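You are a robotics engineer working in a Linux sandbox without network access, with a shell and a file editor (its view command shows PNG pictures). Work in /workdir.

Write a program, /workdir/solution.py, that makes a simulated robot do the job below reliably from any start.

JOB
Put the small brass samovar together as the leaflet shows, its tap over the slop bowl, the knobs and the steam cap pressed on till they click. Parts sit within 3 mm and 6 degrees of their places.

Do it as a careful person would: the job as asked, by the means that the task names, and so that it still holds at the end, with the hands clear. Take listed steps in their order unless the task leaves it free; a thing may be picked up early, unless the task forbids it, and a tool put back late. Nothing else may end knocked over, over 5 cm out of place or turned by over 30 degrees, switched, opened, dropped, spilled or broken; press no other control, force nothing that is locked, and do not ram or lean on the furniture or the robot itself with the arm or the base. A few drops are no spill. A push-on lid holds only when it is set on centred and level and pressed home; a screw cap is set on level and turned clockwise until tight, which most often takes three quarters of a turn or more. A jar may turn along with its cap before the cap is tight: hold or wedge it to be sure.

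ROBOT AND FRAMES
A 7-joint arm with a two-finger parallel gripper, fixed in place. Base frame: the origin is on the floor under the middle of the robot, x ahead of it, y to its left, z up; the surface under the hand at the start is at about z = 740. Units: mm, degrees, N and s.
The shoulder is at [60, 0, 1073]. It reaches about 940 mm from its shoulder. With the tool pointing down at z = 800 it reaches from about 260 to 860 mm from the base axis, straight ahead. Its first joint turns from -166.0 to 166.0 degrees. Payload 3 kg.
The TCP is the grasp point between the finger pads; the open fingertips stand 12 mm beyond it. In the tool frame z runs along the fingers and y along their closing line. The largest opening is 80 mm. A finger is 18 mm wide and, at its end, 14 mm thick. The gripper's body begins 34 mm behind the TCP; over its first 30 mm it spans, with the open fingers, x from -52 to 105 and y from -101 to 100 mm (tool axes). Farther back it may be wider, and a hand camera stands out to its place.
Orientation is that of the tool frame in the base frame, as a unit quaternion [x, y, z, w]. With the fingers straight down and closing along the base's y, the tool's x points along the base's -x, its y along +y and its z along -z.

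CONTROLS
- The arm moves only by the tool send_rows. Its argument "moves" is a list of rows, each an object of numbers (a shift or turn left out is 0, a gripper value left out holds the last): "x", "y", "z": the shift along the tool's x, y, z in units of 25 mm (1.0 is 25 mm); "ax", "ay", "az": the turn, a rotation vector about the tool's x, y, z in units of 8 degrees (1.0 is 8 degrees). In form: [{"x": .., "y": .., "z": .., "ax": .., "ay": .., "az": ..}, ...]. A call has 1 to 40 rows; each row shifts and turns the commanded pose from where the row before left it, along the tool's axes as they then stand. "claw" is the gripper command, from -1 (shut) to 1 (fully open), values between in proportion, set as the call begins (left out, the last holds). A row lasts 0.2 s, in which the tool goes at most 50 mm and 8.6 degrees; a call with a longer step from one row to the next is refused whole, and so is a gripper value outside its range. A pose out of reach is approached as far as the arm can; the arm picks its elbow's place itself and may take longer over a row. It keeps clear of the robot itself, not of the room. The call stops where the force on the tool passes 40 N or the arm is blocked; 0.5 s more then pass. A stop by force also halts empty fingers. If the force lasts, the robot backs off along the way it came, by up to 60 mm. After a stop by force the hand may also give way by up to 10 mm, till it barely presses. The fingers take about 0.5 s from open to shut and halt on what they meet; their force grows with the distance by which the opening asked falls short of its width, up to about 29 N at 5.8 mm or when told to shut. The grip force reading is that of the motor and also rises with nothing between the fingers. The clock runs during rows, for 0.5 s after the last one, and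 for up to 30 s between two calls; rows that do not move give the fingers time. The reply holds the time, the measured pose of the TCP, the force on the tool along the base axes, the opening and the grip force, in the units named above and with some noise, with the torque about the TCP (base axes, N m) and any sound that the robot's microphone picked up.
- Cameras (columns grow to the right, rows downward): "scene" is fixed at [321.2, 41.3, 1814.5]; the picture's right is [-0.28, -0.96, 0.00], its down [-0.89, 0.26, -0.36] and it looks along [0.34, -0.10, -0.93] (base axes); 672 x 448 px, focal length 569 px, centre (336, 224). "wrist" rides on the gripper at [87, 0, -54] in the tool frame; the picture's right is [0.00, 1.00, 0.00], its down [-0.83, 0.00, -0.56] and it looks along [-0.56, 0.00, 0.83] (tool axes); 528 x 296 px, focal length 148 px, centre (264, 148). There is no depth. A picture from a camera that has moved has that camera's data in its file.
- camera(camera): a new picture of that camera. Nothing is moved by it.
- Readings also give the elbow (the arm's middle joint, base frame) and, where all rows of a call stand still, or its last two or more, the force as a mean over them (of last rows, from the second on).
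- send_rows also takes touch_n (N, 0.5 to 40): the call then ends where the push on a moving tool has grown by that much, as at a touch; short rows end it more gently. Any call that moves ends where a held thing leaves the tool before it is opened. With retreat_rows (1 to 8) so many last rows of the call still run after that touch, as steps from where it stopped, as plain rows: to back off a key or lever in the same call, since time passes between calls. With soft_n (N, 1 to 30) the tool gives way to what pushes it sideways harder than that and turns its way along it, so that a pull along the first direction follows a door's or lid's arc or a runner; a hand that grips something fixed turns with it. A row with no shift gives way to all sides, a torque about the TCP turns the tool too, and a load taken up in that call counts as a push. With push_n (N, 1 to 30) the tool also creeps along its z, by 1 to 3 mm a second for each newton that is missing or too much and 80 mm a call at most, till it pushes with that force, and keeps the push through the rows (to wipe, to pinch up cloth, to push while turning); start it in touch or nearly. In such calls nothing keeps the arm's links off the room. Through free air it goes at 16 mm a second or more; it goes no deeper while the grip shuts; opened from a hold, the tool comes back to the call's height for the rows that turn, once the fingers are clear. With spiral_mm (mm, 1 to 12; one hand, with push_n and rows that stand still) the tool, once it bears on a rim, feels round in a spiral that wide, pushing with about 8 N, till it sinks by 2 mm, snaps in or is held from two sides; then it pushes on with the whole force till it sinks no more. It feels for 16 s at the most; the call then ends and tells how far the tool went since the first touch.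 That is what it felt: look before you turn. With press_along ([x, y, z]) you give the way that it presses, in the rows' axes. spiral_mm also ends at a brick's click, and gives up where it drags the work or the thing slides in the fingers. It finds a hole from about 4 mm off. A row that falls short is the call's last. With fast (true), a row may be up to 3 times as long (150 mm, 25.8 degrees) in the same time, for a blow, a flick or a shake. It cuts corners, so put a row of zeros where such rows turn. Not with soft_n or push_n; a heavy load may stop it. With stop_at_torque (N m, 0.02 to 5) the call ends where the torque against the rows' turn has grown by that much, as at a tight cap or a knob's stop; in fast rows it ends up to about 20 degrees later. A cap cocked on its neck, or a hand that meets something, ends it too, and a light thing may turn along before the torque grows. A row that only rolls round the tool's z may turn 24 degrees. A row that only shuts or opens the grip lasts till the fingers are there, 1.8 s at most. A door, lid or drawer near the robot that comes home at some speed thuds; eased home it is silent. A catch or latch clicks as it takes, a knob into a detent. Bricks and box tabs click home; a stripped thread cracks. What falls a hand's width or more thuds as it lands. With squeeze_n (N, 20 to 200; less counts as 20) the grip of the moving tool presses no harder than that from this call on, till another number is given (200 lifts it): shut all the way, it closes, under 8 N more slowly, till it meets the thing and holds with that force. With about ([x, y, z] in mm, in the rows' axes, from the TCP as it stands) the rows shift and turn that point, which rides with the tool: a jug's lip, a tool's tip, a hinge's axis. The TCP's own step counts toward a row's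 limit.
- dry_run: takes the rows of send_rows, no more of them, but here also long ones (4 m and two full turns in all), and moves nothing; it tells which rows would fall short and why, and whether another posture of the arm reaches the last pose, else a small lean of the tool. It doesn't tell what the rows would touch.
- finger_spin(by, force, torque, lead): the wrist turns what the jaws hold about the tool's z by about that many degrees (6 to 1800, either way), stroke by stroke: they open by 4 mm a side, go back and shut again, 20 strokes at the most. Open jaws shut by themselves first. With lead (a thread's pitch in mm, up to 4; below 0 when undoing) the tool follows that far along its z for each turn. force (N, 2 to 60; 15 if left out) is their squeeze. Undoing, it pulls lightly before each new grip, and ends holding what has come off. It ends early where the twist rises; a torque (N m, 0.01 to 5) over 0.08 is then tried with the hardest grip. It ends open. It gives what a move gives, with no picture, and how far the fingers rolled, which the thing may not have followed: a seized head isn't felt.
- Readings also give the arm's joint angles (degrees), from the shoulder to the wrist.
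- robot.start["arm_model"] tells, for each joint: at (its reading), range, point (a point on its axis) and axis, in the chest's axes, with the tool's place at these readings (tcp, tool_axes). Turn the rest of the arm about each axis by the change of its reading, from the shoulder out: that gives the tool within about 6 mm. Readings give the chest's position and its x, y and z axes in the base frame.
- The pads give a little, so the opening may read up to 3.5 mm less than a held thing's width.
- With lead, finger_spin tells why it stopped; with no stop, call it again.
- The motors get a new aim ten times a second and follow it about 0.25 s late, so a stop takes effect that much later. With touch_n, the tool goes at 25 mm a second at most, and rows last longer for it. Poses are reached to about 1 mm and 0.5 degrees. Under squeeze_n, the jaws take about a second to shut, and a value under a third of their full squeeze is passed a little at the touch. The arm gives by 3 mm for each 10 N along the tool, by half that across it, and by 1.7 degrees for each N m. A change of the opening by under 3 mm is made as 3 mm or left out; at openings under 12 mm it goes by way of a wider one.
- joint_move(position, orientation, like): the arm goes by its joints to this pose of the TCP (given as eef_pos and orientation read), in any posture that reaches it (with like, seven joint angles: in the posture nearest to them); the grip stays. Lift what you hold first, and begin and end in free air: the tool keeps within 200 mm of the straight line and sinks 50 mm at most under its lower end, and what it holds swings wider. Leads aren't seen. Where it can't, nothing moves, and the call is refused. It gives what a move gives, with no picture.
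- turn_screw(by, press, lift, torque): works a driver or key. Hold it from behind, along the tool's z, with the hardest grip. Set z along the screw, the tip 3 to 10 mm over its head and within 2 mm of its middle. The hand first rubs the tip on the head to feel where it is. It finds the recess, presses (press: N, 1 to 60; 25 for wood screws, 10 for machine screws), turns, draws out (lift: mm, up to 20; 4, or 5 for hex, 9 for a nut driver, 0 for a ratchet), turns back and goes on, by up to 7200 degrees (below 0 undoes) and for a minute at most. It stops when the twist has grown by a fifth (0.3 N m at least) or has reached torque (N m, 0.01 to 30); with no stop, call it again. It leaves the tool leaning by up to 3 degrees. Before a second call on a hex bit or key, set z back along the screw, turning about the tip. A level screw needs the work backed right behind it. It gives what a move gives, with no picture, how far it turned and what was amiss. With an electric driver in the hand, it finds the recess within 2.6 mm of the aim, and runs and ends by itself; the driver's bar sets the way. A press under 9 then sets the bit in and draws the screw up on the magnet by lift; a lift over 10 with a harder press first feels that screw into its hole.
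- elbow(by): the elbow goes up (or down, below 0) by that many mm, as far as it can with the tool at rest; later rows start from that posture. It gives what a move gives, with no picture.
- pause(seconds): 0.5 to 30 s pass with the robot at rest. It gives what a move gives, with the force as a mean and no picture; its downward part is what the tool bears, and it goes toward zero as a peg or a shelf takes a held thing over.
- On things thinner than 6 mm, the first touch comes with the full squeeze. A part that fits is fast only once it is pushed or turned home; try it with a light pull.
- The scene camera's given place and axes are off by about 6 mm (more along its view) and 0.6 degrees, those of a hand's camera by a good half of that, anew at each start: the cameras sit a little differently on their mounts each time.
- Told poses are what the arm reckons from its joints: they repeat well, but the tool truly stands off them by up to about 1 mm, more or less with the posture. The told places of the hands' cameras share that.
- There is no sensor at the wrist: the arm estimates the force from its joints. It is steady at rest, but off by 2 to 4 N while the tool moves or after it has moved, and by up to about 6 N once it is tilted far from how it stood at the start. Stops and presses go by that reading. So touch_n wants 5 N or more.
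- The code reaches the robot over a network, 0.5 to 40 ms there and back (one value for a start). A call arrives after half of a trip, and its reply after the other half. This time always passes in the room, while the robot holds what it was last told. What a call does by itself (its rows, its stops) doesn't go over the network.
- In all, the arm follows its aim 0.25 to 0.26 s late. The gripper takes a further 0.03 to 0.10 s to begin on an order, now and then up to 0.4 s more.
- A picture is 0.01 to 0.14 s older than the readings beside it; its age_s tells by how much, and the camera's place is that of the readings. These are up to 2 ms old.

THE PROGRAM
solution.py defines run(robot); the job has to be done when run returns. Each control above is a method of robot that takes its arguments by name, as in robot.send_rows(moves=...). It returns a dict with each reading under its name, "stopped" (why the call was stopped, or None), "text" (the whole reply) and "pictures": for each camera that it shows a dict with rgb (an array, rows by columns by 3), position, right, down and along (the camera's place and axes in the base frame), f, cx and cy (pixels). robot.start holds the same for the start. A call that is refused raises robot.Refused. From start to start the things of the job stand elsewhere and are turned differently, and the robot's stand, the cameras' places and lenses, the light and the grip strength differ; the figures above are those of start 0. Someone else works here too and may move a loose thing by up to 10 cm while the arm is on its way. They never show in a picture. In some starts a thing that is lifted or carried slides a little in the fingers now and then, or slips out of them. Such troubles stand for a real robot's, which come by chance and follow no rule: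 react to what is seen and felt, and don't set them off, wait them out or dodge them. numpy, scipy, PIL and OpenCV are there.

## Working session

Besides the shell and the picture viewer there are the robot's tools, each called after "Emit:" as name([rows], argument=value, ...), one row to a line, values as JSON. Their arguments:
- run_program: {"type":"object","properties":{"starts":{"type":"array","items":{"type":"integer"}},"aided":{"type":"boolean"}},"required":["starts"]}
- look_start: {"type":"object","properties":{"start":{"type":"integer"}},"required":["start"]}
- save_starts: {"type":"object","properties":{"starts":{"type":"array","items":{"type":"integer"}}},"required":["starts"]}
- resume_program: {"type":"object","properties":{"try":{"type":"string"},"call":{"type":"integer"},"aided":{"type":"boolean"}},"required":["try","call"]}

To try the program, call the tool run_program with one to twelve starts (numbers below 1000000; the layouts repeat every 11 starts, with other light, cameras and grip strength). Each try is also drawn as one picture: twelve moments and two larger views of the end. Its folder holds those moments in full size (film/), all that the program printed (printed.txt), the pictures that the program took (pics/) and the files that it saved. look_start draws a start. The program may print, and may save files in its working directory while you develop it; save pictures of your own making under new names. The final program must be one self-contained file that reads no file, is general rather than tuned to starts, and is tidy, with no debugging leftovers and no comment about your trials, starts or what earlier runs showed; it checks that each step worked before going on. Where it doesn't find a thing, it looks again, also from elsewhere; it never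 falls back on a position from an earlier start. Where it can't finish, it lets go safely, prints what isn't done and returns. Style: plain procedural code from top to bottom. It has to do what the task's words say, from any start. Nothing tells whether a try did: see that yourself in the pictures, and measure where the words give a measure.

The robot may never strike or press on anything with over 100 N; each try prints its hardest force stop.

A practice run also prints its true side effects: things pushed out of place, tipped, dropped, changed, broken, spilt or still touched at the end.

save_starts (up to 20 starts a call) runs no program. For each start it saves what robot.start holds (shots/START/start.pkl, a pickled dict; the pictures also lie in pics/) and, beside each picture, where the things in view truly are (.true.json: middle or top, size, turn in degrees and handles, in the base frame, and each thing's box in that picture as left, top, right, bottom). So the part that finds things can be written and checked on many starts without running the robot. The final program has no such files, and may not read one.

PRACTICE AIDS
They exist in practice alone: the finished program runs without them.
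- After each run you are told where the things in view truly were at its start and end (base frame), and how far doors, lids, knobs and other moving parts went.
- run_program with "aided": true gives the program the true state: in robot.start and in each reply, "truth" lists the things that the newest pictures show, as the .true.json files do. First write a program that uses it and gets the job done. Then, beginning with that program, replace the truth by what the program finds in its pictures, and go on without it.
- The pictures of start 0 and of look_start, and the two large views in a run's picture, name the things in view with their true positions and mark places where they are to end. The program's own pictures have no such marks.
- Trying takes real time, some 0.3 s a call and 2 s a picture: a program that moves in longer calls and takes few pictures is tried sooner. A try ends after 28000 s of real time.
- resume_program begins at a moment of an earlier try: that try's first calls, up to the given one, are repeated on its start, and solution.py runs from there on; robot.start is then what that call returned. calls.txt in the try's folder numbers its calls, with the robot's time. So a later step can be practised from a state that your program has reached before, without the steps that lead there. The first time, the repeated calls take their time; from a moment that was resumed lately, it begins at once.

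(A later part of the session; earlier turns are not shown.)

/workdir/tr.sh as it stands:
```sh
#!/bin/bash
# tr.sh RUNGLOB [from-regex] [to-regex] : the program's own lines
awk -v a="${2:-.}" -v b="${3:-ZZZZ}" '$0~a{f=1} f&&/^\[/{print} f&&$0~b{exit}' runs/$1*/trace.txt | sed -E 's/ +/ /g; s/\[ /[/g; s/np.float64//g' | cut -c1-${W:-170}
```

Emit:
run_program(starts=[44,45,46,47,48,49,50,51,52,53,54], aided=true)

```text
start 44: the program ran to its end; ended at 750 s after 409 calls; force stops 0; side effects: none; picture: runs/038_start44/film.png
truly, at the start (base frame, mm): samovar stand middle [755.0, 3.0, 753.0], turned -100.0 degrees; slop bowl middle [536.0, 48.0, 753.0], turned -57.0 degrees; ash cup middle [545.0, 226.0, 751.0], turned -72.0 degrees; draught collar middle [677.0, 235.0, 762.0], turned -79.0 degrees; fire grate middle [575.0, 393.0, 751.0], turned -100.0 degrees; samovar body middle [835.0, 233.0, 788.0], turned -100.0 degrees; fire tube middle [698.0, 310.0, 808.0], turned -92.0 degrees; tap key middle [549.0, -101.0, 772.0], turned -86.0 degrees; rim ring middle [857.0, -187.0, 748.0], turned -91.0 degrees; brass lid middle [838.0, -335.0, 753.0], turned -65.0 degrees; samovar crown middle [737.0, -151.0, 760.0], turned -89.0 degrees; flowered teapot middle [688.0, -262.0, 768.0], turned -85.0 degrees; leaf sieve middle [717.0, -369.0, 760.0], turned -85.0 degrees; china lid middle [557.0, -360.0, 754.0], turned -92.0 degrees; lid knob middle [648.0, -146.0, 751.0], turned -59.0 degrees; lid knob middle [470.0, -189.0, 751.0], turned -96.0 degrees
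truly, at the end (base frame, mm): samovar stand middle [755.0, 3.0, 753.0], turned -100.0 degrees; slop bowl middle [688.0, 15.0, 757.0], turned -52.0 degrees; draught collar middle [792.0, -3.0, 778.0], turned -131.0 degrees; samovar body middle [766.0, 1.0, 838.0], turned -100.0 degrees; tap key middle [709.0, 10.0, 842.0], turned -100.0 degrees; rim ring middle [791.0, -4.0, 887.0], turned -131.0 degrees; brass lid middle [790.0, -5.0, 903.0], turned -99.0 degrees; samovar crown middle [791.0, -5.0, 936.0], turned -145.0 degrees; flowered teapot middle [791.0, -5.0, 974.0], turned -101.0 degrees; leaf sieve middle [790.0, -5.0, 992.0], turned -56.0 degrees; china lid middle [790.0, -5.0, 1019.0], turned -57.0 degrees; lid knob middle [784.0, -45.0, 912.0], turned 36.0 degrees; lid knob middle [797.0, 36.0, 912.0], turned -2.0 degrees; key block middle [549.0, -101.0, 753.0], turned -86.0 degrees

start 45: the program ran to its end; ended at 829 s after 450 calls; force stops 0; side effects: none; picture: runs/038_start45/film.png
truly, at the start (base frame, mm): samovar stand middle [792.0, 18.0, 753.0], turned -85.0 degrees; slop bowl middle [617.0, 101.0, 753.0], turned -71.0 degrees; ash cup middle [498.0, 184.0, 751.0], turned -65.0 degrees; draught collar middle [481.0, 264.0, 762.0], turned -114.0 degrees; fire grate middle [608.0, 349.0, 751.0], turned -123.0 degrees; samovar body middle [793.0, 219.0, 788.0], turned -87.0 degrees; fire tube middle [733.0, 405.0, 808.0], turned -71.0 degrees; tap key middle [505.0, -29.0, 772.0], turned -117.0 degrees; rim ring middle [838.0, -194.0, 748.0], turned -81.0 degrees; brass lid middle [845.0, -346.0, 753.0], turned -89.0 degrees; samovar crown middle [611.0, -96.0, 760.0], turned -69.0 degrees; flowered teapot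 middle [679.0, -257.0, 768.0], turned -104.0 degrees; leaf sieve middle [730.0, -368.0, 760.0], turned -87.0 degrees; china lid middle [496.0, -365.0, 754.0], turned -59.0 degrees; lid knob middle [495.0, -136.0, 751.0], turned -74.0 degrees; lid knob middle [602.0, -224.0, 751.0], turned -73.0 degrees
truly, at the end (base frame, mm): samovar stand middle [792.0, 18.0, 753.0], turned -85.0 degrees; slop bowl middle [725.0, 12.0, 757.0], turned -81.0 degrees; draught collar middle [828.0, 21.0, 778.0], turned -138.0 degrees; samovar body middle [803.0, 19.0, 838.0], turned -85.0 degrees; tap key middle [745.0, 14.0, 842.0], turned -84.0 degrees; rim ring middle [827.0, 21.0, 887.0], turned -152.0 degrees; brass lid middle [826.0, 21.0, 903.0], turned -86.0 degrees; samovar crown middle [828.0, 21.0, 936.0], turned -49.0 degrees; flowered teapot middle [828.0, 21.0, 974.0], turned -86.0 degrees; leaf sieve middle [827.0, 22.0, 992.0], turned -53.0 degrees; china lid middle [828.0, 21.0, 1019.0], turned -9.0 degrees; lid knob middle [823.0, 62.0, 912.0], turned -129.0 degrees; lid knob middle [829.0, -20.0, 912.0], turned 36.0 degrees; key block middle [505.0, -29.0, 753.0], turned -117.0 degrees

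start 46: the program ran to its end; ended at 783 s after 432 calls; force stops 0; side effects: none; picture: runs/038_start46/film.png
truly, at the start (base frame, mm): samovar stand middle [771.0, -14.0, 753.0], turned -92.0 degrees; slop bowl middle [531.0, 25.0, 753.0], turned -62.0 degrees; ash cup middle [503.0, 168.0, 751.0], turned -87.0 degrees; draught collar middle [536.0, 309.0, 762.0], turned -99.0 degrees; fire grate middle [499.0, 399.0, 751.0], turned -126.0 degrees; samovar body middle [738.0, 225.0, 788.0], turned -87.0 degrees; fire tube middle [898.0, 268.0, 808.0], turned -101.0 degrees; tap key middle [591.0, -123.0, 772.0], turned -81.0 degrees; rim ring middle [831.0, -190.0, 748.0], turned -82.0 degrees; brass lid middle [801.0, -343.0, 753.0], turned -80.0 degrees; samovar crown middle [698.0, -146.0, 760.0], turned -89.0 degrees; flowered teapot middle [656.0, -285.0, 768.0], turned -91.0 degrees; leaf sieve middle [682.0, -390.0, 760.0], turned -81.0 degrees; china lid middle [497.0, -284.0, 754.0], turned -67.0 degrees; lid knob middle [497.0, -101.0, 751.0], turned -126.0 degrees; lid knob middle [534.0, -222.0, 751.0], turned -94.0 degrees
truly, at the end (base frame, mm): samovar stand middle [771.0, -14.0, 753.0], turned -92.0 degrees; slop bowl middle [704.0, -11.0, 757.0], turned -64.0 degrees; draught collar middle [808.0, -15.0, 778.0], turned -131.0 degrees; samovar body middle [782.0, -14.0, 838.0], turned -92.0 degrees; tap key middle [724.0, -12.0, 842.0], turned -92.0 degrees; rim ring middle [808.0, -14.0, 887.0], turned -145.0 degrees; brass lid middle [807.0, -14.0, 903.0], turned -90.0 degrees; samovar crown middle [808.0, -15.0, 936.0], turned -91.0 degrees; flowered teapot middle [807.0, -14.0, 974.0], turned -92.0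 degrees; leaf sieve middle [806.0, -15.0, 992.0], turned -53.0 degrees; china lid middle [806.0, -15.0, 1019.0], turned -39.0 degrees; lid knob middle [807.0, -55.0, 912.0], turned 176.0 degrees; lid knob middle [808.0, 27.0, 912.0], turned -18.0 degrees; steam cap middle [848.0, -14.0, 910.0], turned -99.0 degrees; key block middle [591.0, -123.0, 753.0], turned -81.0 degrees

start 47: the program ran to its end; ended at 746 s after 414 calls; force stops 0; side effects: none; picture: runs/038_start47/film.png
truly, at the start (base frame, mm): samovar stand middle [751.0, 9.0, 753.0], turned -87.0 degrees; slop bowl middle [570.0, 49.0, 753.0], turned -83.0 degrees; ash cup middle [670.0, 196.0, 751.0], turned -93.0 degrees; draught collar middle [511.0, 278.0, 762.0], turned -102.0 degrees; fire grate middle [641.0, 348.0, 751.0], turned -67.0 degrees; samovar body middle [817.0, 228.0, 788.0], turned -98.0 degrees; fire tube middle [697.0, 420.0, 808.0], turned -101.0 degrees; tap key middle [568.0, -79.0, 772.0], turned -112.0 degrees; rim ring middle [845.0, -158.0, 748.0], turned -100.0 degrees; brass lid middle [839.0, -352.0, 753.0], turned -105.0 degrees; samovar crown middle [705.0, -131.0, 760.0], turned -88.0 degrees; flowered teapot middle [698.0, -272.0, 768.0], turned -100.0 degrees; leaf sieve middle [703.0, -416.0, 760.0], turned -119.0 degrees; china lid middle [474.0, -342.0, 754.0], turned -63.0 degrees; lid knob middle [554.0, -140.0, 751.0], turned -95.0 degrees; lid knob middle [573.0, -288.0, 751.0], turned -75.0 degrees
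truly, at the end (base frame, mm): samovar stand middle [751.0, 9.0, 753.0], turned -87.0 degrees; slop bowl middle [683.0, 5.0, 757.0], turned -80.0 degrees; draught collar middle [788.0, 11.0, 778.0], turned -132.0 degrees; samovar body middle [762.0, 9.0, 838.0], turned -87.0 degrees; tap key middle [704.0, 6.0, 842.0], turned -87.0 degrees; rim ring middle [787.0, 11.0, 887.0], turned -158.0 degrees; brass lid middle [787.0, 12.0, 903.0], turned -88.0 degrees; samovar crown middle [787.0, 13.0, 936.0], turned -99.0 degrees; flowered teapot middle [786.0, 12.0, 974.0], turned -88.0 degrees; leaf sieve middle [786.0, 11.0, 992.0], turned -85.0 degrees; china lid middle [787.0, 11.0, 1019.0], turned -15.0 degrees; lid knob middle [786.0, 53.0, 912.0], turned 71.0 degrees; lid knob middle [789.0, -29.0, 912.0], turned -132.0 degrees; key block middle [568.0, -79.0, 753.0], turned -112.0 degrees

start 48: the program ran to its end; ended at 756 s after 406 calls; force stops 0; side effects: none; picture: runs/038_start48/film.png
truly, at the start (base frame, mm): samovar stand middle [713.0, 12.0, 753.0], turned -90.0 degrees; slop bowl middle [534.0, 45.0, 753.0], turned -121.0 degrees; ash cup middle [550.0, 252.0, 751.0], turned -117.0 degrees; draught collar middle [465.0, 249.0, 762.0], turned -129.0 degrees; fire grate middle [574.0, 439.0, 751.0], turned -67.0 degrees; samovar body middle [753.0, 223.0, 788.0], turned -85.0 degrees; fire tube middle [844.0, 363.0, 808.0], turned -93.0 degrees; tap key middle [534.0, -88.0, 772.0], turned -118.0 degrees; rim ring middle [840.0, -166.0, 748.0], turned -87.0 degrees; brass lid middle [834.0, -345.0, 753.0], turned -88.0 degrees; samovar crown middle [630.0, -126.0, 760.0], turned -60.0 degrees; flowered teapot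 middle [705.0, -258.0, 768.0], turned -87.0 degrees; leaf sieve middle [674.0, -432.0, 760.0], turned -105.0 degrees; china lid middle [532.0, -388.0, 754.0], turned -84.0 degrees; lid knob middle [628.0, -224.0, 751.0], turned -82.0 degrees; lid knob middle [484.0, -168.0, 751.0], turned -109.0 degrees
truly, at the end (base frame, mm): samovar stand middle [713.0, 12.0, 753.0], turned -90.0 degrees; slop bowl middle [645.0, 12.0, 757.0], turned -120.0 degrees; draught collar middle [750.0, 12.0, 778.0], turned -159.0 degrees; samovar body middle [724.0, 11.0, 838.0], turned -90.0 degrees; tap key middle [666.0, 11.0, 842.0], turned -90.0 degrees; rim ring middle [750.0, 11.0, 887.0], turned -145.0 degrees; brass lid middle [749.0, 12.0, 903.0], turned -89.0 degrees; samovar crown middle [749.0, 12.0, 936.0], turned -45.0 degrees; flowered teapot middle [749.0, 12.0, 974.0], turned -90.0 degrees; leaf sieve middle [749.0, 13.0, 992.0], turned -75.0 degrees; china lid middle [750.0, 12.0, 1019.0], turned -38.0 degrees; lid knob middle [750.0, -29.0, 912.0], turned -157.0 degrees; lid knob middle [749.0, 53.0, 912.0], turned -5.0 degrees; key block middle [534.0, -88.0, 753.0], turned -118.0 degrees

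start 49: the program ran to its end; ended at 701 s after 389 calls; force stops 0; side effects: none; picture: runs/038_start49/film.png
truly, at the start (base frame, mm): samovar stand middle [693.0, 6.0, 753.0], turned -92.0 degrees; slop bowl middle [527.0, 56.0, 753.0], turned -68.0 degrees; ash cup middle [611.0, 184.0, 751.0], turned -119.0 degrees; draught collar middle [486.0, 268.0, 762.0], turned -78.0 degrees; fire grate middle [637.0, 361.0, 751.0], turned -92.0 degrees; samovar body middle [758.0, 208.0, 788.0], turned -110.0 degrees; fire tube middle [750.0, 437.0, 808.0], turned -88.0 degrees; tap key middle [513.0, -41.0, 772.0], turned -84.0 degrees; rim ring middle [825.0, -171.0, 748.0], turned -104.0 degrees; brass lid middle [856.0, -335.0, 753.0], turned -98.0 degrees; samovar crown middle [644.0, -133.0, 760.0], turned -92.0 degrees; flowered teapot middle [649.0, -249.0, 768.0], turned -88.0 degrees; leaf sieve middle [710.0, -426.0, 760.0], turned -121.0 degrees; china lid middle [461.0, -360.0, 754.0], turned -64.0 degrees; lid knob middle [543.0, -229.0, 751.0], turned -88.0 degrees; lid knob middle [479.0, -174.0, 751.0], turned -106.0 degrees
truly, at the end (base frame, mm): samovar stand middle [693.0, 6.0, 753.0], turned -92.0 degrees; slop bowl middle [625.0, 9.0, 757.0], turned -26.0 degrees; draught collar middle [729.0, 5.0, 778.0], turned -95.0 degrees; samovar body middle [703.0, 5.0, 838.0], turned -93.0 degrees; tap key middle [645.0, 8.0, 842.0], turned -94.0 degrees; rim ring middle [729.0, 3.0, 887.0], turned -167.0 degrees; brass lid middle [728.0, 2.0, 903.0], turned -96.0 degrees; samovar crown middle [728.0, 3.0, 936.0], turned -140.0 degrees; flowered teapot middle [727.0, 4.0, 974.0], turned -92.0 degrees; leaf sieve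 middle [728.0, 5.0, 992.0], turned -93.0 degrees; china lid middle [728.0, 4.0, 1019.0], turned -21.0 degrees; lid knob middle [723.0, -38.0, 912.0], turned 15.0 degrees; lid knob middle [732.0, 43.0, 912.0], turned -4.0 degrees; key block middle [513.0, -41.0, 753.0], turned -84.0 degrees

start 50: the program ran to its end; ended at 732 s after 402 calls; force stops 0; side effects: none; picture: runs/038_start50/film.png
truly, at the start (base frame, mm): samovar stand middle [756.0, -12.0, 753.0], turned -91.0 degrees; slop bowl middle [620.0, 121.0, 753.0], turned -82.0 degrees; ash cup middle [628.0, 247.0, 751.0], turned -94.0 degrees; draught collar middle [488.0, 246.0, 762.0], turned -67.0 degrees; fire grate middle [498.0, 383.0, 751.0], turned -72.0 degrees; samovar body middle [786.0, 225.0, 788.0], turned -80.0 degrees; fire tube middle [831.0, 392.0, 808.0], turned -107.0 degrees; tap key middle [526.0, 17.0, 772.0], turned -114.0 degrees; rim ring middle [805.0, -185.0, 748.0], turned -95.0 degrees; brass lid middle [834.0, -334.0, 753.0], turned -113.0 degrees; samovar crown middle [671.0, -144.0, 760.0], turned -95.0 degrees; flowered teapot middle [657.0, -260.0, 768.0], turned -101.0 degrees; leaf sieve middle [706.0, -403.0, 760.0], turned -69.0 degrees; china lid middle [484.0, -274.0, 754.0], turned -125.0 degrees; lid knob middle [577.0, -125.0, 751.0], turned -67.0 degrees; lid knob middle [574.0, -205.0, 751.0], turned -97.0 degrees
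truly, at the end (base frame, mm): samovar stand middle [756.0, -12.0, 753.0], turned -91.0 degrees; slop bowl middle [688.0, -11.0, 757.0], turned -98.0 degrees; draught collar middle [792.0, -13.0, 778.0], turned -97.0 degrees; samovar body middle [766.0, -13.0, 838.0], turned -91.0 degrees; tap key middle [707.0, -12.0, 842.0], turned -91.0 degrees; rim ring middle [791.0, -13.0, 887.0], turned -156.0 degrees; brass lid middle [791.0, -14.0, 903.0], turned -90.0 degrees; samovar crown middle [792.0, -13.0, 936.0], turned -126.0 degrees; flowered teapot middle [793.0, -12.0, 974.0], turned -89.0 degrees; leaf sieve middle [792.0, -13.0, 992.0], turned -40.0 degrees; china lid middle [792.0, -13.0, 1019.0], turned -96.0 degrees; lid knob middle [791.0, -55.0, 912.0], turned -143.0 degrees; lid knob middle [791.0, 27.0, 912.0], turned -7.0 degrees; key block middle [526.0, 17.0, 753.0], turned -114.0 degrees

start 51: the program ran to its end; ended at 782 s after 412 calls; force stops 0; side effects: none; picture: runs/038_start51/film.png
truly, at the start (base frame, mm): samovar stand middle [745.0, 4.0, 753.0], turned -88.0 degrees; slop bowl middle [542.0, 121.0, 753.0], turned -114.0 degrees; ash cup middle [636.0, 200.0, 751.0], turned -72.0 degrees; draught collar middle [524.0, 323.0, 762.0], turned -69.0 degrees; fire grate middle [569.0, 410.0, 751.0], turned -63.0 degrees; samovar body middle [792.0, 227.0, 788.0], turned -79.0 degrees; fire tube middle [709.0, 390.0, 808.0], turned -65.0 degrees; tap key middle [515.0, -47.0, 772.0], turned -103.0 degrees; rim ring middle [835.0, -212.0, 748.0], turned -78.0 degrees; brass lid middle [836.0, -355.0, 753.0], turned -86.0 degrees; samovar crown middle [628.0, -123.0, 760.0], turned -98.0 degrees; flowered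 teapot middle [655.0, -256.0, 768.0], turned -94.0 degrees; leaf sieve middle [700.0, -397.0, 760.0], turned -119.0 degrees; china lid middle [522.0, -350.0, 754.0], turned -114.0 degrees; lid knob middle [543.0, -142.0, 751.0], turned -80.0 degrees; lid knob middle [485.0, -150.0, 751.0], turned -98.0 degrees
truly, at the end (base frame, mm): samovar stand middle [745.0, 4.0, 753.0], turned -88.0 degrees; slop bowl middle [677.0, 2.0, 757.0], turned -127.0 degrees; draught collar middle [782.0, 5.0, 778.0], turned -98.0 degrees; samovar body middle [756.0, 3.0, 838.0], turned -88.0 degrees; tap key middle [698.0, 1.0, 842.0], turned -88.0 degrees; rim ring middle [782.0, 4.0, 887.0], turned -31.0 degrees; brass lid middle [781.0, 5.0, 903.0], turned -87.0 degrees; samovar crown middle [781.0, 5.0, 936.0], turned -81.0 degrees; flowered teapot middle [781.0, 6.0, 974.0], turned -89.0 degrees; leaf sieve middle [781.0, 6.0, 992.0], turned -86.0 degrees; china lid middle [782.0, 5.0, 1019.0], turned -81.0 degrees; lid knob middle [779.0, 46.0, 912.0], turned 12.0 degrees; lid knob middle [783.0, -36.0, 912.0], turned -169.0 degrees; key block middle [515.0, -47.0, 753.0], turned -103.0 degrees

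start 52: the program ran to its end; ended at 777 s after 417 calls; force stops 0; side effects: none; picture: runs/038_start52/film.png
truly, at the start (base frame, mm): samovar stand middle [719.0, 13.0, 753.0], turned -89.0 degrees; slop bowl middle [539.0, 113.0, 753.0], turned -85.0 degrees; ash cup middle [527.0, 233.0, 751.0], turned -70.0 degrees; draught collar middle [606.0, 319.0, 762.0], turned -62.0 degrees; fire grate middle [707.0, 448.0, 751.0], turned -62.0 degrees; samovar body middle [771.0, 221.0, 788.0], turned -109.0 degrees; fire tube middle [696.0, 370.0, 808.0], turned -110.0 degrees; tap key middle [525.0, -21.0, 772.0], turned -94.0 degrees; rim ring middle [842.0, -151.0, 748.0], turned -63.0 degrees; brass lid middle [815.0, -335.0, 753.0], turned -57.0 degrees; samovar crown middle [676.0, -108.0, 760.0], turned -82.0 degrees; flowered teapot middle [664.0, -251.0, 768.0], turned -104.0 degrees; leaf sieve middle [658.0, -362.0, 760.0], turned -83.0 degrees; china lid middle [486.0, -298.0, 754.0], turned -96.0 degrees; lid knob middle [575.0, -166.0, 751.0], turned -59.0 degrees; lid knob middle [575.0, -275.0, 751.0], turned -112.0 degrees
truly, at the end (base frame, mm): samovar stand middle [719.0, 13.0, 753.0], turned -89.0 degrees; slop bowl middle [650.0, 12.0, 757.0], turned -99.0 degrees; draught collar middle [755.0, 14.0, 778.0], turned -92.0 degrees; samovar body middle [728.0, 13.0, 838.0], turned -90.0 degrees; tap key middle [671.0, 13.0, 842.0], turned -90.0 degrees; rim ring middle [754.0, 14.0, 887.0], turned -122.0 degrees; brass lid middle [753.0, 15.0, 903.0], turned -89.0 degrees; samovar crown middle [752.0, 15.0, 936.0], turned -111.0 degrees; flowered teapot middle [751.0, 15.0, 974.0], turned -89.0 degrees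; leaf sieve middle [752.0, 15.0, 992.0], turned -52.0 degrees; china lid middle [752.0, 14.0, 1019.0], turned -64.0 degrees; lid knob middle [754.0, -26.0, 912.0], turned -134.0 degrees; lid knob middle [752.0, 56.0, 912.0], turned -8.0 degrees; key block middle [525.0, -21.0, 753.0], turned -94.0 degrees

start 53: the program ran to its end; ended at 723 s after 395 calls; force stops 0; side effects: none; picture: runs/038_start53/film.png
truly, at the start (base frame, mm): samovar stand middle [740.0, 11.0, 753.0], turned -86.0 degrees; slop bowl middle [543.0, 4.0, 753.0], turned -89.0 degrees; ash cup middle [471.0, 168.0, 751.0], turned -56.0 degrees; draught collar middle [491.0, 297.0, 762.0], turned -84.0 degrees; fire grate middle [630.0, 315.0, 751.0], turned -70.0 degrees; samovar body middle [808.0, 222.0, 788.0], turned -118.0 degrees; fire tube middle [732.0, 431.0, 808.0], turned -122.0 degrees; tap key middle [569.0, -74.0, 772.0], turned -97.0 degrees; rim ring middle [849.0, -149.0, 748.0], turned -99.0 degrees; brass lid middle [798.0, -338.0, 753.0], turned -88.0 degrees; samovar crown middle [697.0, -140.0, 760.0], turned -85.0 degrees; flowered teapot middle [668.0, -259.0, 768.0], turned -95.0 degrees; leaf sieve middle [672.0, -373.0, 760.0], turned -80.0 degrees; china lid middle [558.0, -400.0, 754.0], turned -79.0 degrees; lid knob middle [499.0, -109.0, 751.0], turned -60.0 degrees; lid knob middle [629.0, -147.0, 751.0], turned -88.0 degrees
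truly, at the end (base frame, mm): samovar stand middle [740.0, 11.0, 753.0], turned -86.0 degrees; slop bowl middle [672.0, 6.0, 757.0], turned -56.0 degrees; draught collar middle [777.0, 13.0, 778.0], turned -110.0 degrees; samovar body middle [751.0, 11.0, 838.0], turned -85.0 degrees; tap key middle [693.0, 6.0, 842.0], turned -86.0 degrees; rim ring middle [777.0, 13.0, 887.0], turned -155.0 degrees; brass lid middle [777.0, 13.0, 903.0], turned -86.0 degrees; samovar crown middle [777.0, 13.0, 936.0], turned -95.0 degrees; flowered teapot middle [777.0, 13.0, 974.0], turned -86.0 degrees; leaf sieve middle [776.0, 13.0, 992.0], turned -45.0 degrees; china lid middle [776.0, 13.0, 1019.0], turned -30.0 degrees; lid knob middle [774.0, 54.0, 912.0], turned -115.0 degrees; lid knob middle [779.0, -28.0, 912.0], turned 22.0 degrees; key block middle [569.0, -74.0, 753.0], turned -97.0 degrees

start 54: the program ran to its end; ended at 804 s after 446 calls; force stops 0; side effects: none; picture: runs/038_start54/film.png
truly, at the start (base frame, mm): samovar stand middle [724.0, 15.0, 753.0], turned -90.0 degrees; slop bowl middle [568.0, 62.0, 753.0], turned -100.0 degrees; ash cup middle [631.0, 195.0, 751.0], turned -92.0 degrees; draught collar middle [539.0, 305.0, 762.0], turned -119.0 degrees; fire grate middle [632.0, 407.0, 751.0], turned -88.0 degrees; samovar body middle [776.0, 199.0, 788.0], turned -95.0 degrees; fire tube middle [810.0, 391.0, 808.0], turned -127.0 degrees; tap key middle [527.0, -41.0, 772.0], turned -82.0 degrees; rim ring middle [802.0, -166.0, 748.0], turned -82.0 degrees; brass lid middle [804.0, -375.0, 753.0], turned -80.0 degrees; samovar crown middle [688.0, -118.0, 760.0], turned -92.0 degrees; flowered teapot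 middle [672.0, -246.0, 768.0], turned -88.0 degrees; leaf sieve middle [694.0, -385.0, 760.0], turned -112.0 degrees; china lid middle [580.0, -386.0, 754.0], turned -56.0 degrees; lid knob middle [466.0, -84.0, 751.0], turned -121.0 degrees; lid knob middle [621.0, -147.0, 751.0], turned -63.0 degrees
truly, at the end (base frame, mm): samovar stand middle [724.0, 15.0, 753.0], turned -90.0 degrees; slop bowl middle [656.0, 16.0, 757.0], turned -116.0 degrees; draught collar middle [759.0, 15.0, 778.0], turned -119.0 degrees; samovar body middle [735.0, 16.0, 838.0], turned -89.0 degrees; tap key middle [677.0, 15.0, 842.0], turned -89.0 degrees; rim ring middle [760.0, 17.0, 887.0], turned -156.0 degrees; brass lid middle [759.0, 18.0, 903.0], turned -88.0 degrees; samovar crown middle [758.0, 18.0, 936.0], turned -137.0 degrees; flowered teapot middle [759.0, 19.0, 974.0], turned -90.0 degrees; leaf sieve middle [759.0, 18.0, 992.0], turned -82.0 degrees; china lid middle [760.0, 18.0, 1019.0], turned -26.0 degrees; lid knob middle [761.0, -23.0, 912.0], turned 164.0 degrees; lid knob middle [758.0, 59.0, 912.0], turned -124.0 degrees; steam cap middle [800.0, 20.0, 910.0], turned -73.0 degrees; key block middle [527.0, -41.0, 753.0], turned -82.0 degrees
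```

```bash
cd /workdir && ls runs/038_start52 | head -20 && cat devtail.py && cat hist.py
```

```text
calls.txt
film
film.png
log.pkl
pics
printed.txt
room.pkl
solution.py
trace.txt

# ---------------------------------------------------------------- development logging
import pickle, time, sys, traceback
np.set_printoptions(precision=1, suppress=True, linewidth=170)
LOG = []; TRUTH = {}; CALLS = [0]; LAST = ['']
NAMES={'stand':'samovar stand','slop bowl':'slop bowl','ash cup':'ash cup','collar':'draught collar','grate':'fire grate','body':'samovar body','tube':'fire tube','key':'tap key','ring':'rim ring','lid':'brass lid','crown':'samovar crown','teapot':'flowered teapot','sieve':'leaf sieve','china lid':'china lid','knob':'lid knob','second knob':'lid knob','steam cap':'steam cap'}
OUT = open('trace.txt', 'w')
def say(*a): print(f'[{CALLS[0]}]', *a, file=OUT, flush=True)
def P(T): return f'{T[:3,3]} yaw {yaw_of(T):.0f} tilt {tilt_of(T):.0f}'
def AXIS(T): return f'{T[:3,3].round(1)} t{tilt_of(T):.0f} d{np.degrees(np.arctan2(T[1,2],T[0,2])):.0f}'
def vec(M): return np.array([*M[:3,3],*Rotation.from_matrix(M[:3,:3]).as_rotvec(degrees=True)])
def ERR(n, T):
    ts = TRUTH.get(NAMES.get(n), [])
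    if not ts: return ''
    U = min((pose((*t['centre'][:2],t['foot_top_z'][0]),t['yaw']+90)@pose(({'stand':36.3,'body':26}.get(n,0),0,0)) for t in ts), key=lambda U: apart(U, T))
    return f"err {(T-U)[:3,3]}" + ('' if n in ROUND else f' {wrapped(yaw_of(T)-yaw_of(U)):.1f}')
class Logged:
    def __init__(s, robot): s.r = robot; s.Refused = robot.Refused; s.start = robot.start; s.keep(robot.start)
    def keep(s, r):
        t = r.get('truth')
        if t:
            t = t['things'] if isinstance(t, dict) else t
            for n in {x['name'] for x in t}: TRUTH[n] = [x for x in t if x['name'] == n]
    def __getattr__(s, name):
        f = getattr(s.r, name)
        def call(**kw):
            r = f(**kw); CALLS[0] += 1; s.keep(r)
            who = '/'.join(fr.name for fr in traceback.extract_stack()[:-1] if fr.name not in ('run', '<module>', 'move', 'look') and fr.filename == call.__code__.co_filename)
            if name == 'camera':
                p = dict(r['pictures'][kw['camera']]); p['rgb'] = cv2.imencode('.png', np.asarray(p['rgb'], np.uint8))[1]
                p.update(cam=kw['camera'], hand=arm['hand'], opening=arm['opening'], tag=who, call=CALLS[0], truth=r.get('truth'), mount=arm.get('mount'), world=dict(world), built=list(built), tint=room.get('tint'))
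                LOG.append(p); print(f'   [{CALLS[0]}] picture {len(LOG)-1} {who}', file=OUT)
            elif name != 'dry_run':
                extra = [l for l in r['text'].split('\n') if not l.startswith(('time', 'eef_pos', 'orientation', 'force', 'wrist_torque', 'grip_width', 'finger_force', 'joint angles', 'elbow', 'chest', 'joints allow', 'stops so far', 'stopped in', 'mean force')) and l.strip()]
                print(f"   [{CALLS[0]}] {who} {name[:5]}", {k: round(v, 2) for k, v in kw.items() if k not in ('moves', 'position', 'orientation', 'like')} or '', 't', r['time'], r['eef_pos'], 'F', r['force'], 'w', r['grip_width'], r['finger_force'], 'q', [round(x) for x in r['joint angles']], ('STOP ' + r['stopped'][:90]) if r['stopped'] else '', extra or '', file=OUT, flush=True)
            return r
        return call
_run = run
def run(robot):
    t = time.process_time()
    try: _run(Logged(robot))
    except Exception:
        say(traceback.format_exc()); raise
    finally:
        pickle.dump(LOG, open('log.pkl', 'wb')); pickle.dump(room, open('room.pkl', 'wb')); say('END built', len(built), 'pictures', len(LOG), 'cpu', round(time.process_time() - t))
import pickle,sys,glob
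# hist.py RUN regex : changes of the true poses
import re
L=pickle.load(open(glob.glob('runs/'+sys.argv[1]+'*')[0]+'/log.pkl','rb')); last={}
for p in L:
    t=p['truth']; t=(t['things'] if isinstance(t,dict) else t) or []
    for x in t:
        if re.search(sys.argv[2],x['name']):
            v=(*x['centre'],x['yaw'],x['tilt']); o=last.get(x['name'])
            if o is None or max(abs(a-b) for a,b in zip(v,o))>1: print(p['call'],x['name'],v,p['tag']); last[x['name']]=v
```

View /workdir/runs/038_start52/film.png

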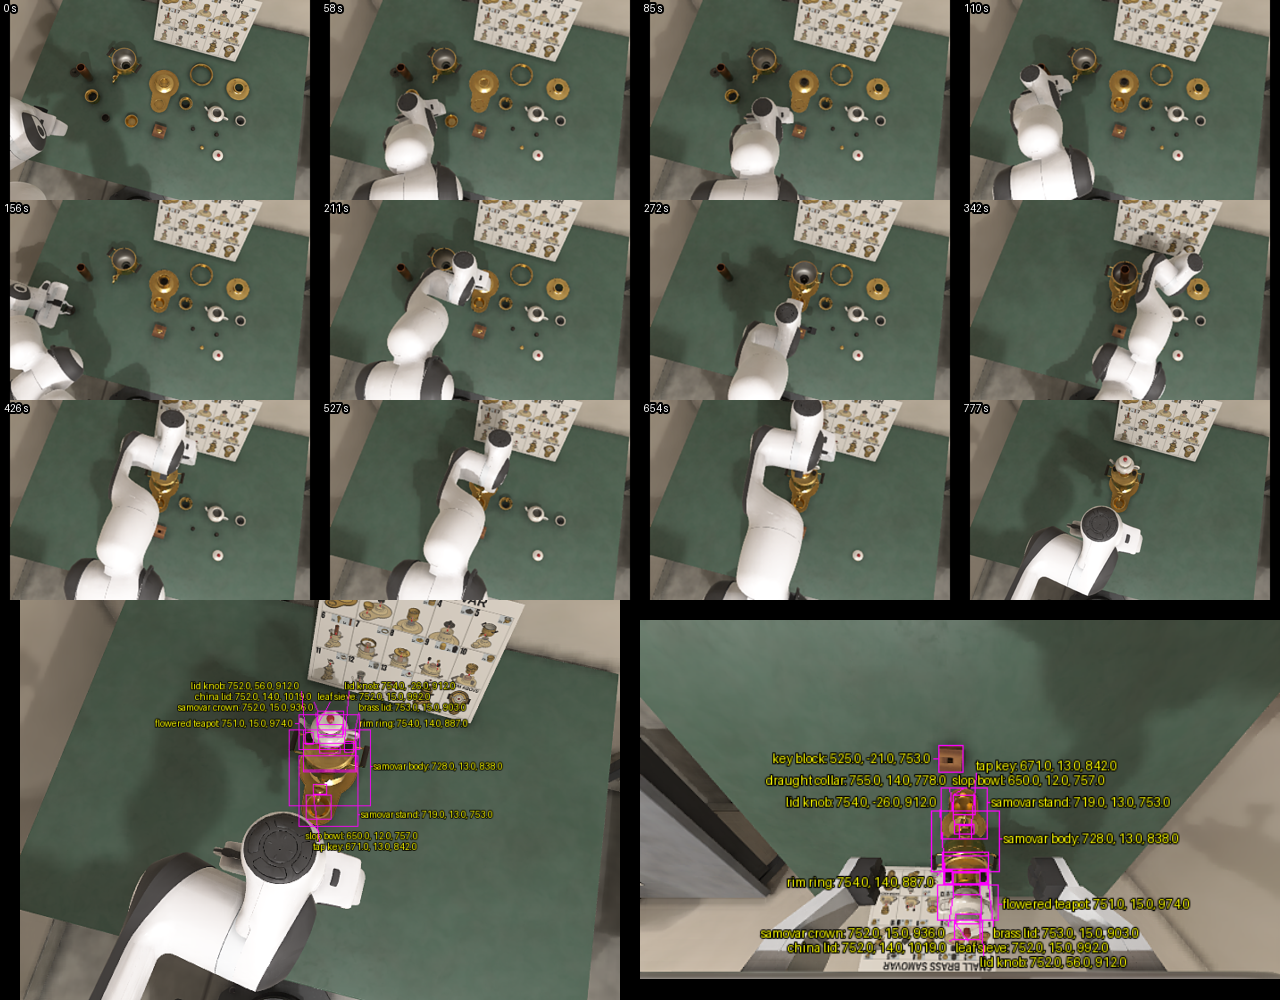

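```bash
cd /workdir && cat > dev_off.py <<'EOF'
"""final offsets of each part from its place in the stand's frame (back, left), from the last truth seen"""
import pickle,sys,glob,numpy as np
np.set_printoptions(precision=1,suppress=True,linewidth=200)
ORDER=[('slop bowl',(-104.1,0)),('draught collar',(0,0)),('samovar body',(-26,0)),('tap key',(-84,0)),('fire tube',(0,0)),('rim ring',(0,0)),('brass lid',(0,0)),('steam cap',(40.7,0)),('lid knob',None),('samovar crown',(0,0)),('flowered teapot',(0,0)),('leaf sieve',(0,0)),('china lid',(0,0))]
allo={}
for g in sys.argv[1:]:
  for d in sorted(glob.glob('runs/'+g+'*')):
    L=pickle.load(open(d+'/log.pkl','rb')); last={}
    if len(L[-1]['built'])<15: continue
    for p in L:
        t=p['truth']; t=(t['things'] if isinstance(t,dict) else t) or []
        for n in {x['name'] for x in t}:
            xs=[x for x in t if x['name']==n]
            if n!='lid knob' or len(xs)==2: last[n]=xs
    s=last['samovar stand'][0]; a=np.radians(s['yaw']+90); R=np.array([[np.cos(a),-np.sin(a)],[np.sin(a),np.cos(a)]]); ax=np.array(s['centre'][:2])+R@(36.3,0)
    row=[]
    for n,o in ORDER:
        for x in last[n]:
            v=R.T@(np.array(x['centre'][:2])-ax); v=v-(o if o else (0,40.7*np.sign(v[1]))); allo.setdefault(n,[]).append(v)
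            row.append('%s %4.1f %4.1f%s'%(n.split()[-1][:3],*v,'!' if np.hypot(*v)>3 else ' '))
    print(d[5:],'|'.join(row[1:3]+row[4:7]+row[8:]))
for n,v in allo.items():
    v=np.array(v); r=np.hypot(*v.T); print('%-16s mean'%n,v.mean(0),'sd',v.std(0),'max %.1f'%r.max(),'>3: %d of %d'%((r>3).sum(),len(r)))
EOF
python3 dev_off.py 035 036 038 | cut -c1-190
```

```text
035_start28 col  0.7 -0.4 |bod  0.7  0.2 |tub  0.7 -0.4 |rin  1.7  0.7 |lid  0.7 -0.4 |kno -5.6 -0.8!|kno  8.0 -0.9!|cro  0.7 -1.4 |tea  0.7 -1.4 |sie  0.7 -1.4 |lid  0.7 -0.4 Traceback (most recent call last):
  File "/workdir/dev_off.py", line 18, in <module>
    for x in last[n]:
             ~~~~^^^
KeyError: 'steam cap'
```

```bash
cd /workdir && sed -i "s/for x in last\[n\]:/for x in last.get(n,[{'centre':[np.nan]*3}]):/; s/v=np.array(v); r=np.hypot/v=np.array(v); v=v[~np.isnan(v[:,0])]; r=np.hypot/; s/row.append('%s %4.1f %4.1f%s'%(n.split()\[-1\]\[:3\],/row.append('%s%3.0f%3.0f%s'%(n.split()[-1][:2],/" dev_off.py && python3 dev_off.py 035 036 038 | cut -c1-190
```

```text
035_start28 co  1 -0 |bo  1  0 |tu  1 -0 |ri  2  1 |li  1 -0 |kn -6 -1!|kn  8 -1!|cr  1 -1 |te  1 -1 |si  1 -1 |li  1 -0 
035_start29 co -0  1 |bo -0 -0 |tu -0 -0 |ri -0 -0 |li -1 -0 |kn -2  0 |kn -1 -1 |cr -0 -0 |te -0 -0 |si -0 -0 |li -0 -0 
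035_start30 co -0 -1 |bo  1 -0 |tu  1  0 |ri  1  0 |li  1  1 |kn -2  2 |kn  3  1!|cr -0  0 |te -0 -1 |si -0  0 |li -0 -1 
035_start31 co -0 -1 |bo -0 -1 |tu -1 -1 |ri -1 -0 |li -2 -0 |kn -0 -0 |kn -3 -1!|cr -1 -0 |te -1  1 |si -1 -0 |li -1  1 
035_start32 co -1  1 |bo -0  0 |tu -0  0 |ri -0  0 |li -1  0 |kn -2  0 |kn  1 -0 |cr -1  0 |te -1  1 |si -1  0 |li -1  0 
035_start33 co  0  0 |bo  1 -0 |tu -1 -1 |ri -1  0 |li -2 -1 |kn -1 -2 |kn -2 -1 |cr -0 -2 |te -0 -2 |si -1 -1 |li  0 -1 
035_start34 co -0 -0 |bo -0  0 |tu -1 -0 |ri -1 -0 |li -1 -0 |kn -2  0 |kn -1 -1 |cr -1 -0 |te -2  0 |si -3  0!|li -3  0!
035_start35 co -0  0 |bo  1  0 |tu  1  1 |ri  1  1 |li  1  2 |kn -5  2!|kn  6  2!|cr -0  1 |te -0  0 |si -1  0 |li -1  1 
036_start28 co  1 -1 |bo  1 -1 |tu  1 -0 |ri  1  1 |li  1 -0 |kn  1 -1 |kn -0 -0 |cr  1 -1 |te  2 -1 |si  2 -1 |li  2 -1 
036_start35 co -0  0 |bo -0 -1 |tu -1 -1 |ri -0 -2 |li -0 -2 |kn -2 -2 |kn  1 -1 |cr -1 -1 |te -1 -1 |si -1  0 |li -2 -1 
036_start36 co  1  0 |bo -0  0 |tu -0  1 |ri -0  1 |li -1  2 |kn -2  3!|kn -0  2 |cr -1  2 |te -1  1 |si -1  0 |li -0  0 
036_start37 co -0  0 |bo -0  0 |tu -1  0 |ri -1  0 |li -1  1 |kn -2  1 |kn -1  1 |cr -0  0 |te  1  1 |si  1 -1 |li -0 -1 
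036_start38 co -0  0 |bo -0 -1 |tu -1 -2 |ri -1 -1 |li -1 -1 |kn -3 -1!|kn -1 -0 |cr -1 -2 |te -1 -2 |si -2 -2 |li -1 -1 
036_start39 co -0 -0 |bo -1 -1 |tu -1 -0 |ri -1 -1 |li -2 -1 |kn -2 -2 |kn -2 -1 |cr -1  1 |te -0  1 |si -0 -0 |li -1 -0 
036_start40 co  1  1 |bo  1  1 |tu -0 -0 |ri -0 -0 |li -0 -1 |kn -1 -1 |kn -1 -2 |cr -0 -0 |te -0 -0 |si -1 -1 |li -1 -0 
036_start42 co  1  0 |bo  1  0 |tu -0  0 |ri -0 -1 |li -0 -1 |kn -1 -0 |kn -0 -1 |cr -1 -0 |te -1 -0 |si -2 -0 |li -1 -0 
036_start43 co -0  0 |bo  1  1 |tu  1  0 |ri  1  1 |li  1  1 |kn  1  1 |kn  1  1 |cr  1  1 |te -0  0 |si -0  0 |li  1  0 
038_start44 co  1  1 |bo  1 -0 |tu  0 -1 |ri  0 -1 |li -0 -2 |kn  1 -2 |kn -1 -1 |cr  1 -2 |te  1 -2 |si -0 -2 |li -0 -2 
038_start45 co -0 -0 |bo  1  0 |tu -0 -0 |ri -1 -0 |li -2  0 |kn -2  0 |kn -3 -0 |cr -0 -0 |te -0 -0 |si -1  1 |li -0 -0 
038_start46 co  1  0 |bo  1  0 |tu -0  0 |ri  1  1 |li -0  1 |kn  1  1 |kn -1  2 |cr  1  0 |te -0  1 |si -1  0 |li -1  0 
038_start47 co  1  0 |bo  1 -1 |tu  1  0 |ri -0  0 |li -0  1 |kn  1  1 |kn -0  1 |cr -0  2 |te -1  1 |si -1  0 |li -0  0 
038_start48 co  1  0 |bo  1 -1 |tu  1  0 |ri  1 -1 |li -0  0 |kn  1 -0 |kn -0  0 |cr -0  0 |te -0  0 |si -0  1 |li  1  0 
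038_start49 co -0  0 |bo -0 -1 |tu -1 -1 |ri -0 -2 |li -1 -3!|kn -5 -2!|kn  1 -2 |cr -1 -2 |te -2 -1 |si -1  0 |li -1 -1 
038_start50 co -0 -0 |bo -0 -1 |tu -0 -1 |ri -1 -0 |li -1 -1 |kn -1 -2 |kn -2 -1 |cr -0 -0 |te  1  1 |si -0 -0 |li -0 -0 
038_start51 co  1 -0 |bo  1 -1 |tu -0 -0 |ri  1 -1 |li -0 -0 |kn -1  0 |kn  0 -1 |cr -0 -0 |te -0  1 |si -0  1 |li  1 -0 
038_start52 co -0  0 |bo -1 -0 |tu -2  0 |ri -1  0 |li -2  1 |kn -2  1 |kn -3  2!|cr -3  1!|te -4  1!|si -3  1!|li -3  0!
038_start53 co  1 -1 |bo  1 -1 |tu  1 -1 |ri  1 -1 |li  1 -1 |kn  1 -0 |kn -0 -1 |cr  1 -1 |te  1 -1 |si -0 -1 |li -0 -1 
038_start54 co -1  0 |bo  1  1 |tu -1  2 |ri -0  2 |li -1  3!|kn  1  3 |kn -2  3!|cr -2  3!|te -1  4!|si -1  3!|li -0  3!
slop bowl        mean [-0.1  0.1] sd [0.5 0.5] max 1.4 >3: 0 of 28
draught collar   mean [0.1 0. ] sd [0.6 0.5] max 1.6 >3: 0 of 28
samovar body     mean [ 0.2 -0.2] sd [0.6 0.6] max 1.5 >3: 0 of 28
tap key          mean [ 0.3 -0. ] sd [0.8 1.1] max 2.6 >3: 0 of 28
fire tube        mean [-0.3 -0.2] sd [0.8 0.8] max 2.4 >3: 0 of 28
rim ring         mean [-0.2 -0.1] sd [0.8 0.9] max 2.0 >3: 0 of 28
brass lid        mean [-0.7 -0. ] sd [1.  1.3] max 3.3 >3: 2 of 28
steam cap        mean [ 0.1 -0.8] sd [1.  3.5] max 7.7 >3: 2 of 6
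lid knob         mean [-0.7 -0. ] sd [2.2 1.3] max 8.1 >3: 11 of 56
samovar crown    mean [-0.6 -0. ] sd [0.9 1.2] max 3.8 >3: 2 of 28
flowered teapot  mean [-0.6  0.1] sd [1.1 1.2] max 4.5 >3: 2 of 28
leaf sieve       mean [-0.9 -0.1] sd [1.1 1. ] max 3.6 >3: 3 of 28
china lid        mean [-0.6 -0.2] sd [1.1 0.8] max 3.3 >3: 3 of 28
```

```bash
cd /workdir && for r in 038_start52 038_start54; do echo $r; W=130 ./tr.sh $r | grep -E 'survey|stack|placed|lowered|gripped' | grep -vE 'knob|cap|bowl|ash|grate|key' | awk '/stack/{n++; if(n>7) next} {print}' | cut -c1-120; done
```

```text
038_start52
[13] survey [1.8 -0.7 5.5 0.3 -0.1 0. ] []
[24] stack 1 [-1. 1.3 1.2] match 0.37 err [-0.8 -1.2 0. ] -0.1
[27] lowered (0, 0) [0. 0.2 1. ] 2.0
[42] stack 1 [-0.4 0.1 0.7] match 0.32 err [-1.2 -1.2 0. ] 0.0
[45] lowered (0, 0) [0.6 -0.8 1.1] 1.0
[57] gripped collar 59.2 match 0.25 [-0.4 0.1 -0.2 -0. -0.1 -0.2] err [0.7 -1. 0. ]
[61] stack 1 [0.5 -0.2 -0.3] match 0.38 err [-0.7 -1.4 0. ] -0.7
[64] lowered (0, 0) [-0.4 0.4 1.9] 0.7
[68] placed collar [0.1 1. 0. 0. 0. -30.1] match 0.34 err [-0.4 -0.7 0. ]
[106] stack 1 [-0.2 0. -0.2] match 0.41 err [-0.9 -1.4 0. ] -0.7
[109] lowered (0, 0) [-0.4 -0.3 1.6] 1.7
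[121] gripped body 75.2 match 0.23 [-0.2 -0.3 0. 0. 0. -0.1] err [-0.2 -1.4 0. ] -0.2
[124] stack 1 [-1. -0.4 0.6] match 0.44 err [-1.9 -1.7 0. ] -0.0
[127] lowered (0, 0) [-0. -0.4 1.5] -2.9
[131] placed body [0.1 0.1 0. 0. 0. 0.1] match 0.31 err [-0.3 -0.5 0. ] -0.2
[149] stack 1 [0.4 0.6 0.3] match 0.32 err [-1.5 -1.2 0. ] -0.0
[152] lowered (0, 0) [-0. -0.5 1.9] 0.4
[164] gripped tube 37.3 match 0.30 [-0.4 0.5 -0.2 -0.1 0.1 -0. ] err [0.6 -0.6 0. ]
[168] stack 1 [0.5 0.2 0.1] match 0.31 err [-1.4 -1.5 0. ] -0.2
[171] lowered (0, 0) [0.3 -1. 2.1] -0.2
[175] placed tube [-0.4 -1. 0. 0. 0. -29.8] match 0.33 err [-0.6 -0.9 0. ]
[183] gripped ring 71.6 match 0.19 [0.5 -0.5 -0.5 -0. -0. 0.1] err [1.1 -0.2 0. ]
[189] lowered (0, 0) [0.5 -0.1 1.1] 2.9
[193] placed ring [1.2 0.2 0. 0. 0. -59.6] match 0.31 err [0.1 -1.1 0. ]
[204] gripped lid 47.2 match 0.40 [0.5 0.2 0.2 -0.2 -0.1 -0.5] err [-0. -1.2 0. ] -0.2
[212] lowered (0, 0) [0.6 -0.3 0.9] -0.1
[216] placed lid [0. -0.3 0. 0. 0. 0.5] match 0.36 err [-0.5 -1.4 0. ] 0.2
[240] lowered (0, 0) [-0. 0.5 -0.6] 1.0
[269] lowered (0, 0) [-0.1 -0.1 -0.1] 1.8
[294] lowered (0, 0) [-0.3 0.5 -0.5] 5.2
[321] gripped crown 58.3 match 0.37 [0.4 -0. -0.5 0.1 0. 0. ] err [1.1 0. 0. ]
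[327] lowered (0, 0) [-0.1 -0.7 1. ] 0.5
[331] placed crown [0.1 -0.3 0. 0. 0. -30. ] match 0.28 err [0.8 -1.3 0. ]
[339] gripped teapot 46.8 match 0.25 [0.5 -0.2 -0.4 0.3 -0.2 0.2] err [-1.4 -1.2 0. ] -0.3
[346] lowered (0, 0) [-0.4 0. 1.1] 0.4
[350] placed teapot [-1.4 -0. 0. 0. 0. 0.7] match 0.31 err [-0.9 -1.7 0. ] 0.4
[358] gripped sieve 44.5 match 0.29 [0.1 -0.1 -0.9 0. 0. -0.2] err [-0.5 -1.5 0. ]
[365] lowered (0, 0) [0.5 0.1 1.5] 2.2
[369] placed sieve [0.5 0.7 0. 0. 0. 29.9] match 0.27 err [-0.2 -0.3 0. ]
[377] gripped china lid 13.5 match 0.46 [-0. -0.1 0.5 0.1 -0.1 -0.1] err [-1.5 0.2 0. ]
[384] lowered (0, 0) [0.9 -0.5 1.3] -0.2
[388] placed china lid [1.2 -0.2 0. 0. 0. 30.1] match 0.38 err [-0. -0.4 0. ]
038_start54
[13] survey [0.8 3.6 3.9 0. -0.1 -0.2] []
[24] stack 1 [0.7 -0. 0.1] match 0.46 err [0.8 0.6 0. ] -0.1
[27] lowered (0, 0) [0.2 -0.3 0.8] -0.3
[42] stack 1 [0.1 -0.1 0. ] match 0.39 err [0.9 0.5 0. ] -0.1
[45] lowered (0, 0) [0. -0.1 1.7] -0.8
[58] gripped collar 58.8 match 0.37 [0. 0.2 -1.2 0.1 -0.1 0.1] err [1. 1. 0.]
[81] gripped collar 59.2 match 0.35 [0.4 -0.1 -0.2 0.2 -0.2 -0.2] err [1.1 0.4 0. ]
[85] stack 1 [-0.6 0.2 0. ] match 0.53 err [0.3 0.7 0. ] -0.1
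[88] lowered (0, 0) [0.3 -0.2 2.5] -1.3
[92] placed collar [-0.6 0.2 0. 0. 0. 0.1] match 0.43 err [1.1 -0.2 0. ]
[130] stack 1 [0. -0.2 0. ] match 0.55 err [0.4 0.5 0. ] -0.1
[133] lowered (0, 0) [0.2 -1. 1.1] -0.1
[145] gripped body 75.1 match 0.30 [-0.3 0.1 -0.3 -0.1 0. -0.1] err [-0.6 0.7 0. ] -0.1
[148] stack 1 [-0. 0.2 0.2] match 0.50 err [0.3 0.7 0. ] 0.0
[151] lowered (0, 0) [1.1 -0.1 1.2] -3.2
[155] placed body [1. 0.3 0. 0. 0. 0. ] match 0.40 err [0.3 0.3 0. ] -0.0
[168] stack 1 [0.1 -0.1 -0. ] match 0.48 err [0.4 0.6 0. ] -0.1
[171] lowered (0, 0) [0.4 -0.3 1.9] -0.9
[183] gripped tube 37.6 match 0.35 [0.3 -0.1 0.2 0. 0.1 -0.1] err [0.9 0.8 0. ]
[187] stack 1 [-0.3 0. 0.1] match 0.43 err [0. 0.7 0. ] 0.1
[190] lowered (0, 0) [0.3 -0.3 1.9] -1.5
[194] placed tube [0.4 -0.2 0. 0. 0. -30.1] match 0.55 err [0.7 0.1 0. ]
[202] gripped ring 72.7 match 0.46 [-0. -0.2 -0.4 -0. 0.2 0.1] err [0.3 0.9 0. ]
[208] lowered (0, 0) [0.2 -0.1 2.1] -0.9
[212] placed ring [-1. 0.4 0. 0. 0. -75. ] match 0.45 err [-0.8 0.7 0. ]
[222] gripped lid 48.0 match 0.45 [0.8 0.2 -0.1 -0. 0. -0.9] err [1.4 0.2 0. ] -1.8
[230] lowered (0, 0) [0.2 -0.1 0.8] 0.6
[234] placed lid [0.1 0.8 0. 0. 0. 1.2] match 0.39 err [-0.1 0.9 0. ] 0.2
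[260] lowered (0, 0) [0.2 0.1 -0.8] -0.4
[288] lowered (0, 0) [-0.2 0.2 -0.1] -0.1
[318] lowered (0, 0) [0.9 0.4 -0.5] -1.1
[345] gripped crown 57.7 match 0.38 [0.1 -0. -0.4 0. -0. -0.1] err [1.4 1. 0. ]
[351] lowered (0, 0) [-0.5 -0.7 1.4] -0.3
[355] placed crown [-0.7 -0.9 0. 0. 0. -44.7] match 0.37 err [1. 0.3 0. ]
[364] gripped teapot 46.9 match 0.32 [-0.2 -0. -0.5 0.3 0. -0.2] err [0.3 0. -0. ] -0.0
[371] lowered (0, 0) [0.6 0.2 1.3] -1.0
[375] placed teapot [0.4 0.1 0. 0. 0. 0.5] match 0.35 err [-0.1 -0.2 0. ] 0.4
[383] gripped sieve 44.6 match 0.45 [-0.4 0. -0. -0.1 -0.1 0. ] err [0.3 0.2 0. ]
[390] lowered (0, 0) [1. -0.1 1. ] 0.1
[394] placed sieve [0.6 0.5 0. 0. 0. 30.2] match 0.36 err [0.6 0.5 0. ]
[403] gripped china lid 13.6 match 0.44 [0.2 0.3 0.2 -0.2 -0.1 0.1] err [0.4 0.6 0. ]
[410] lowered (0, 0) [0.2 0.1 2. ] -1.6
[414] placed china lid [1.5 0.1 0. 0. 0. 29.7] match 0.42 err [1.2 0.5 0. ]
```

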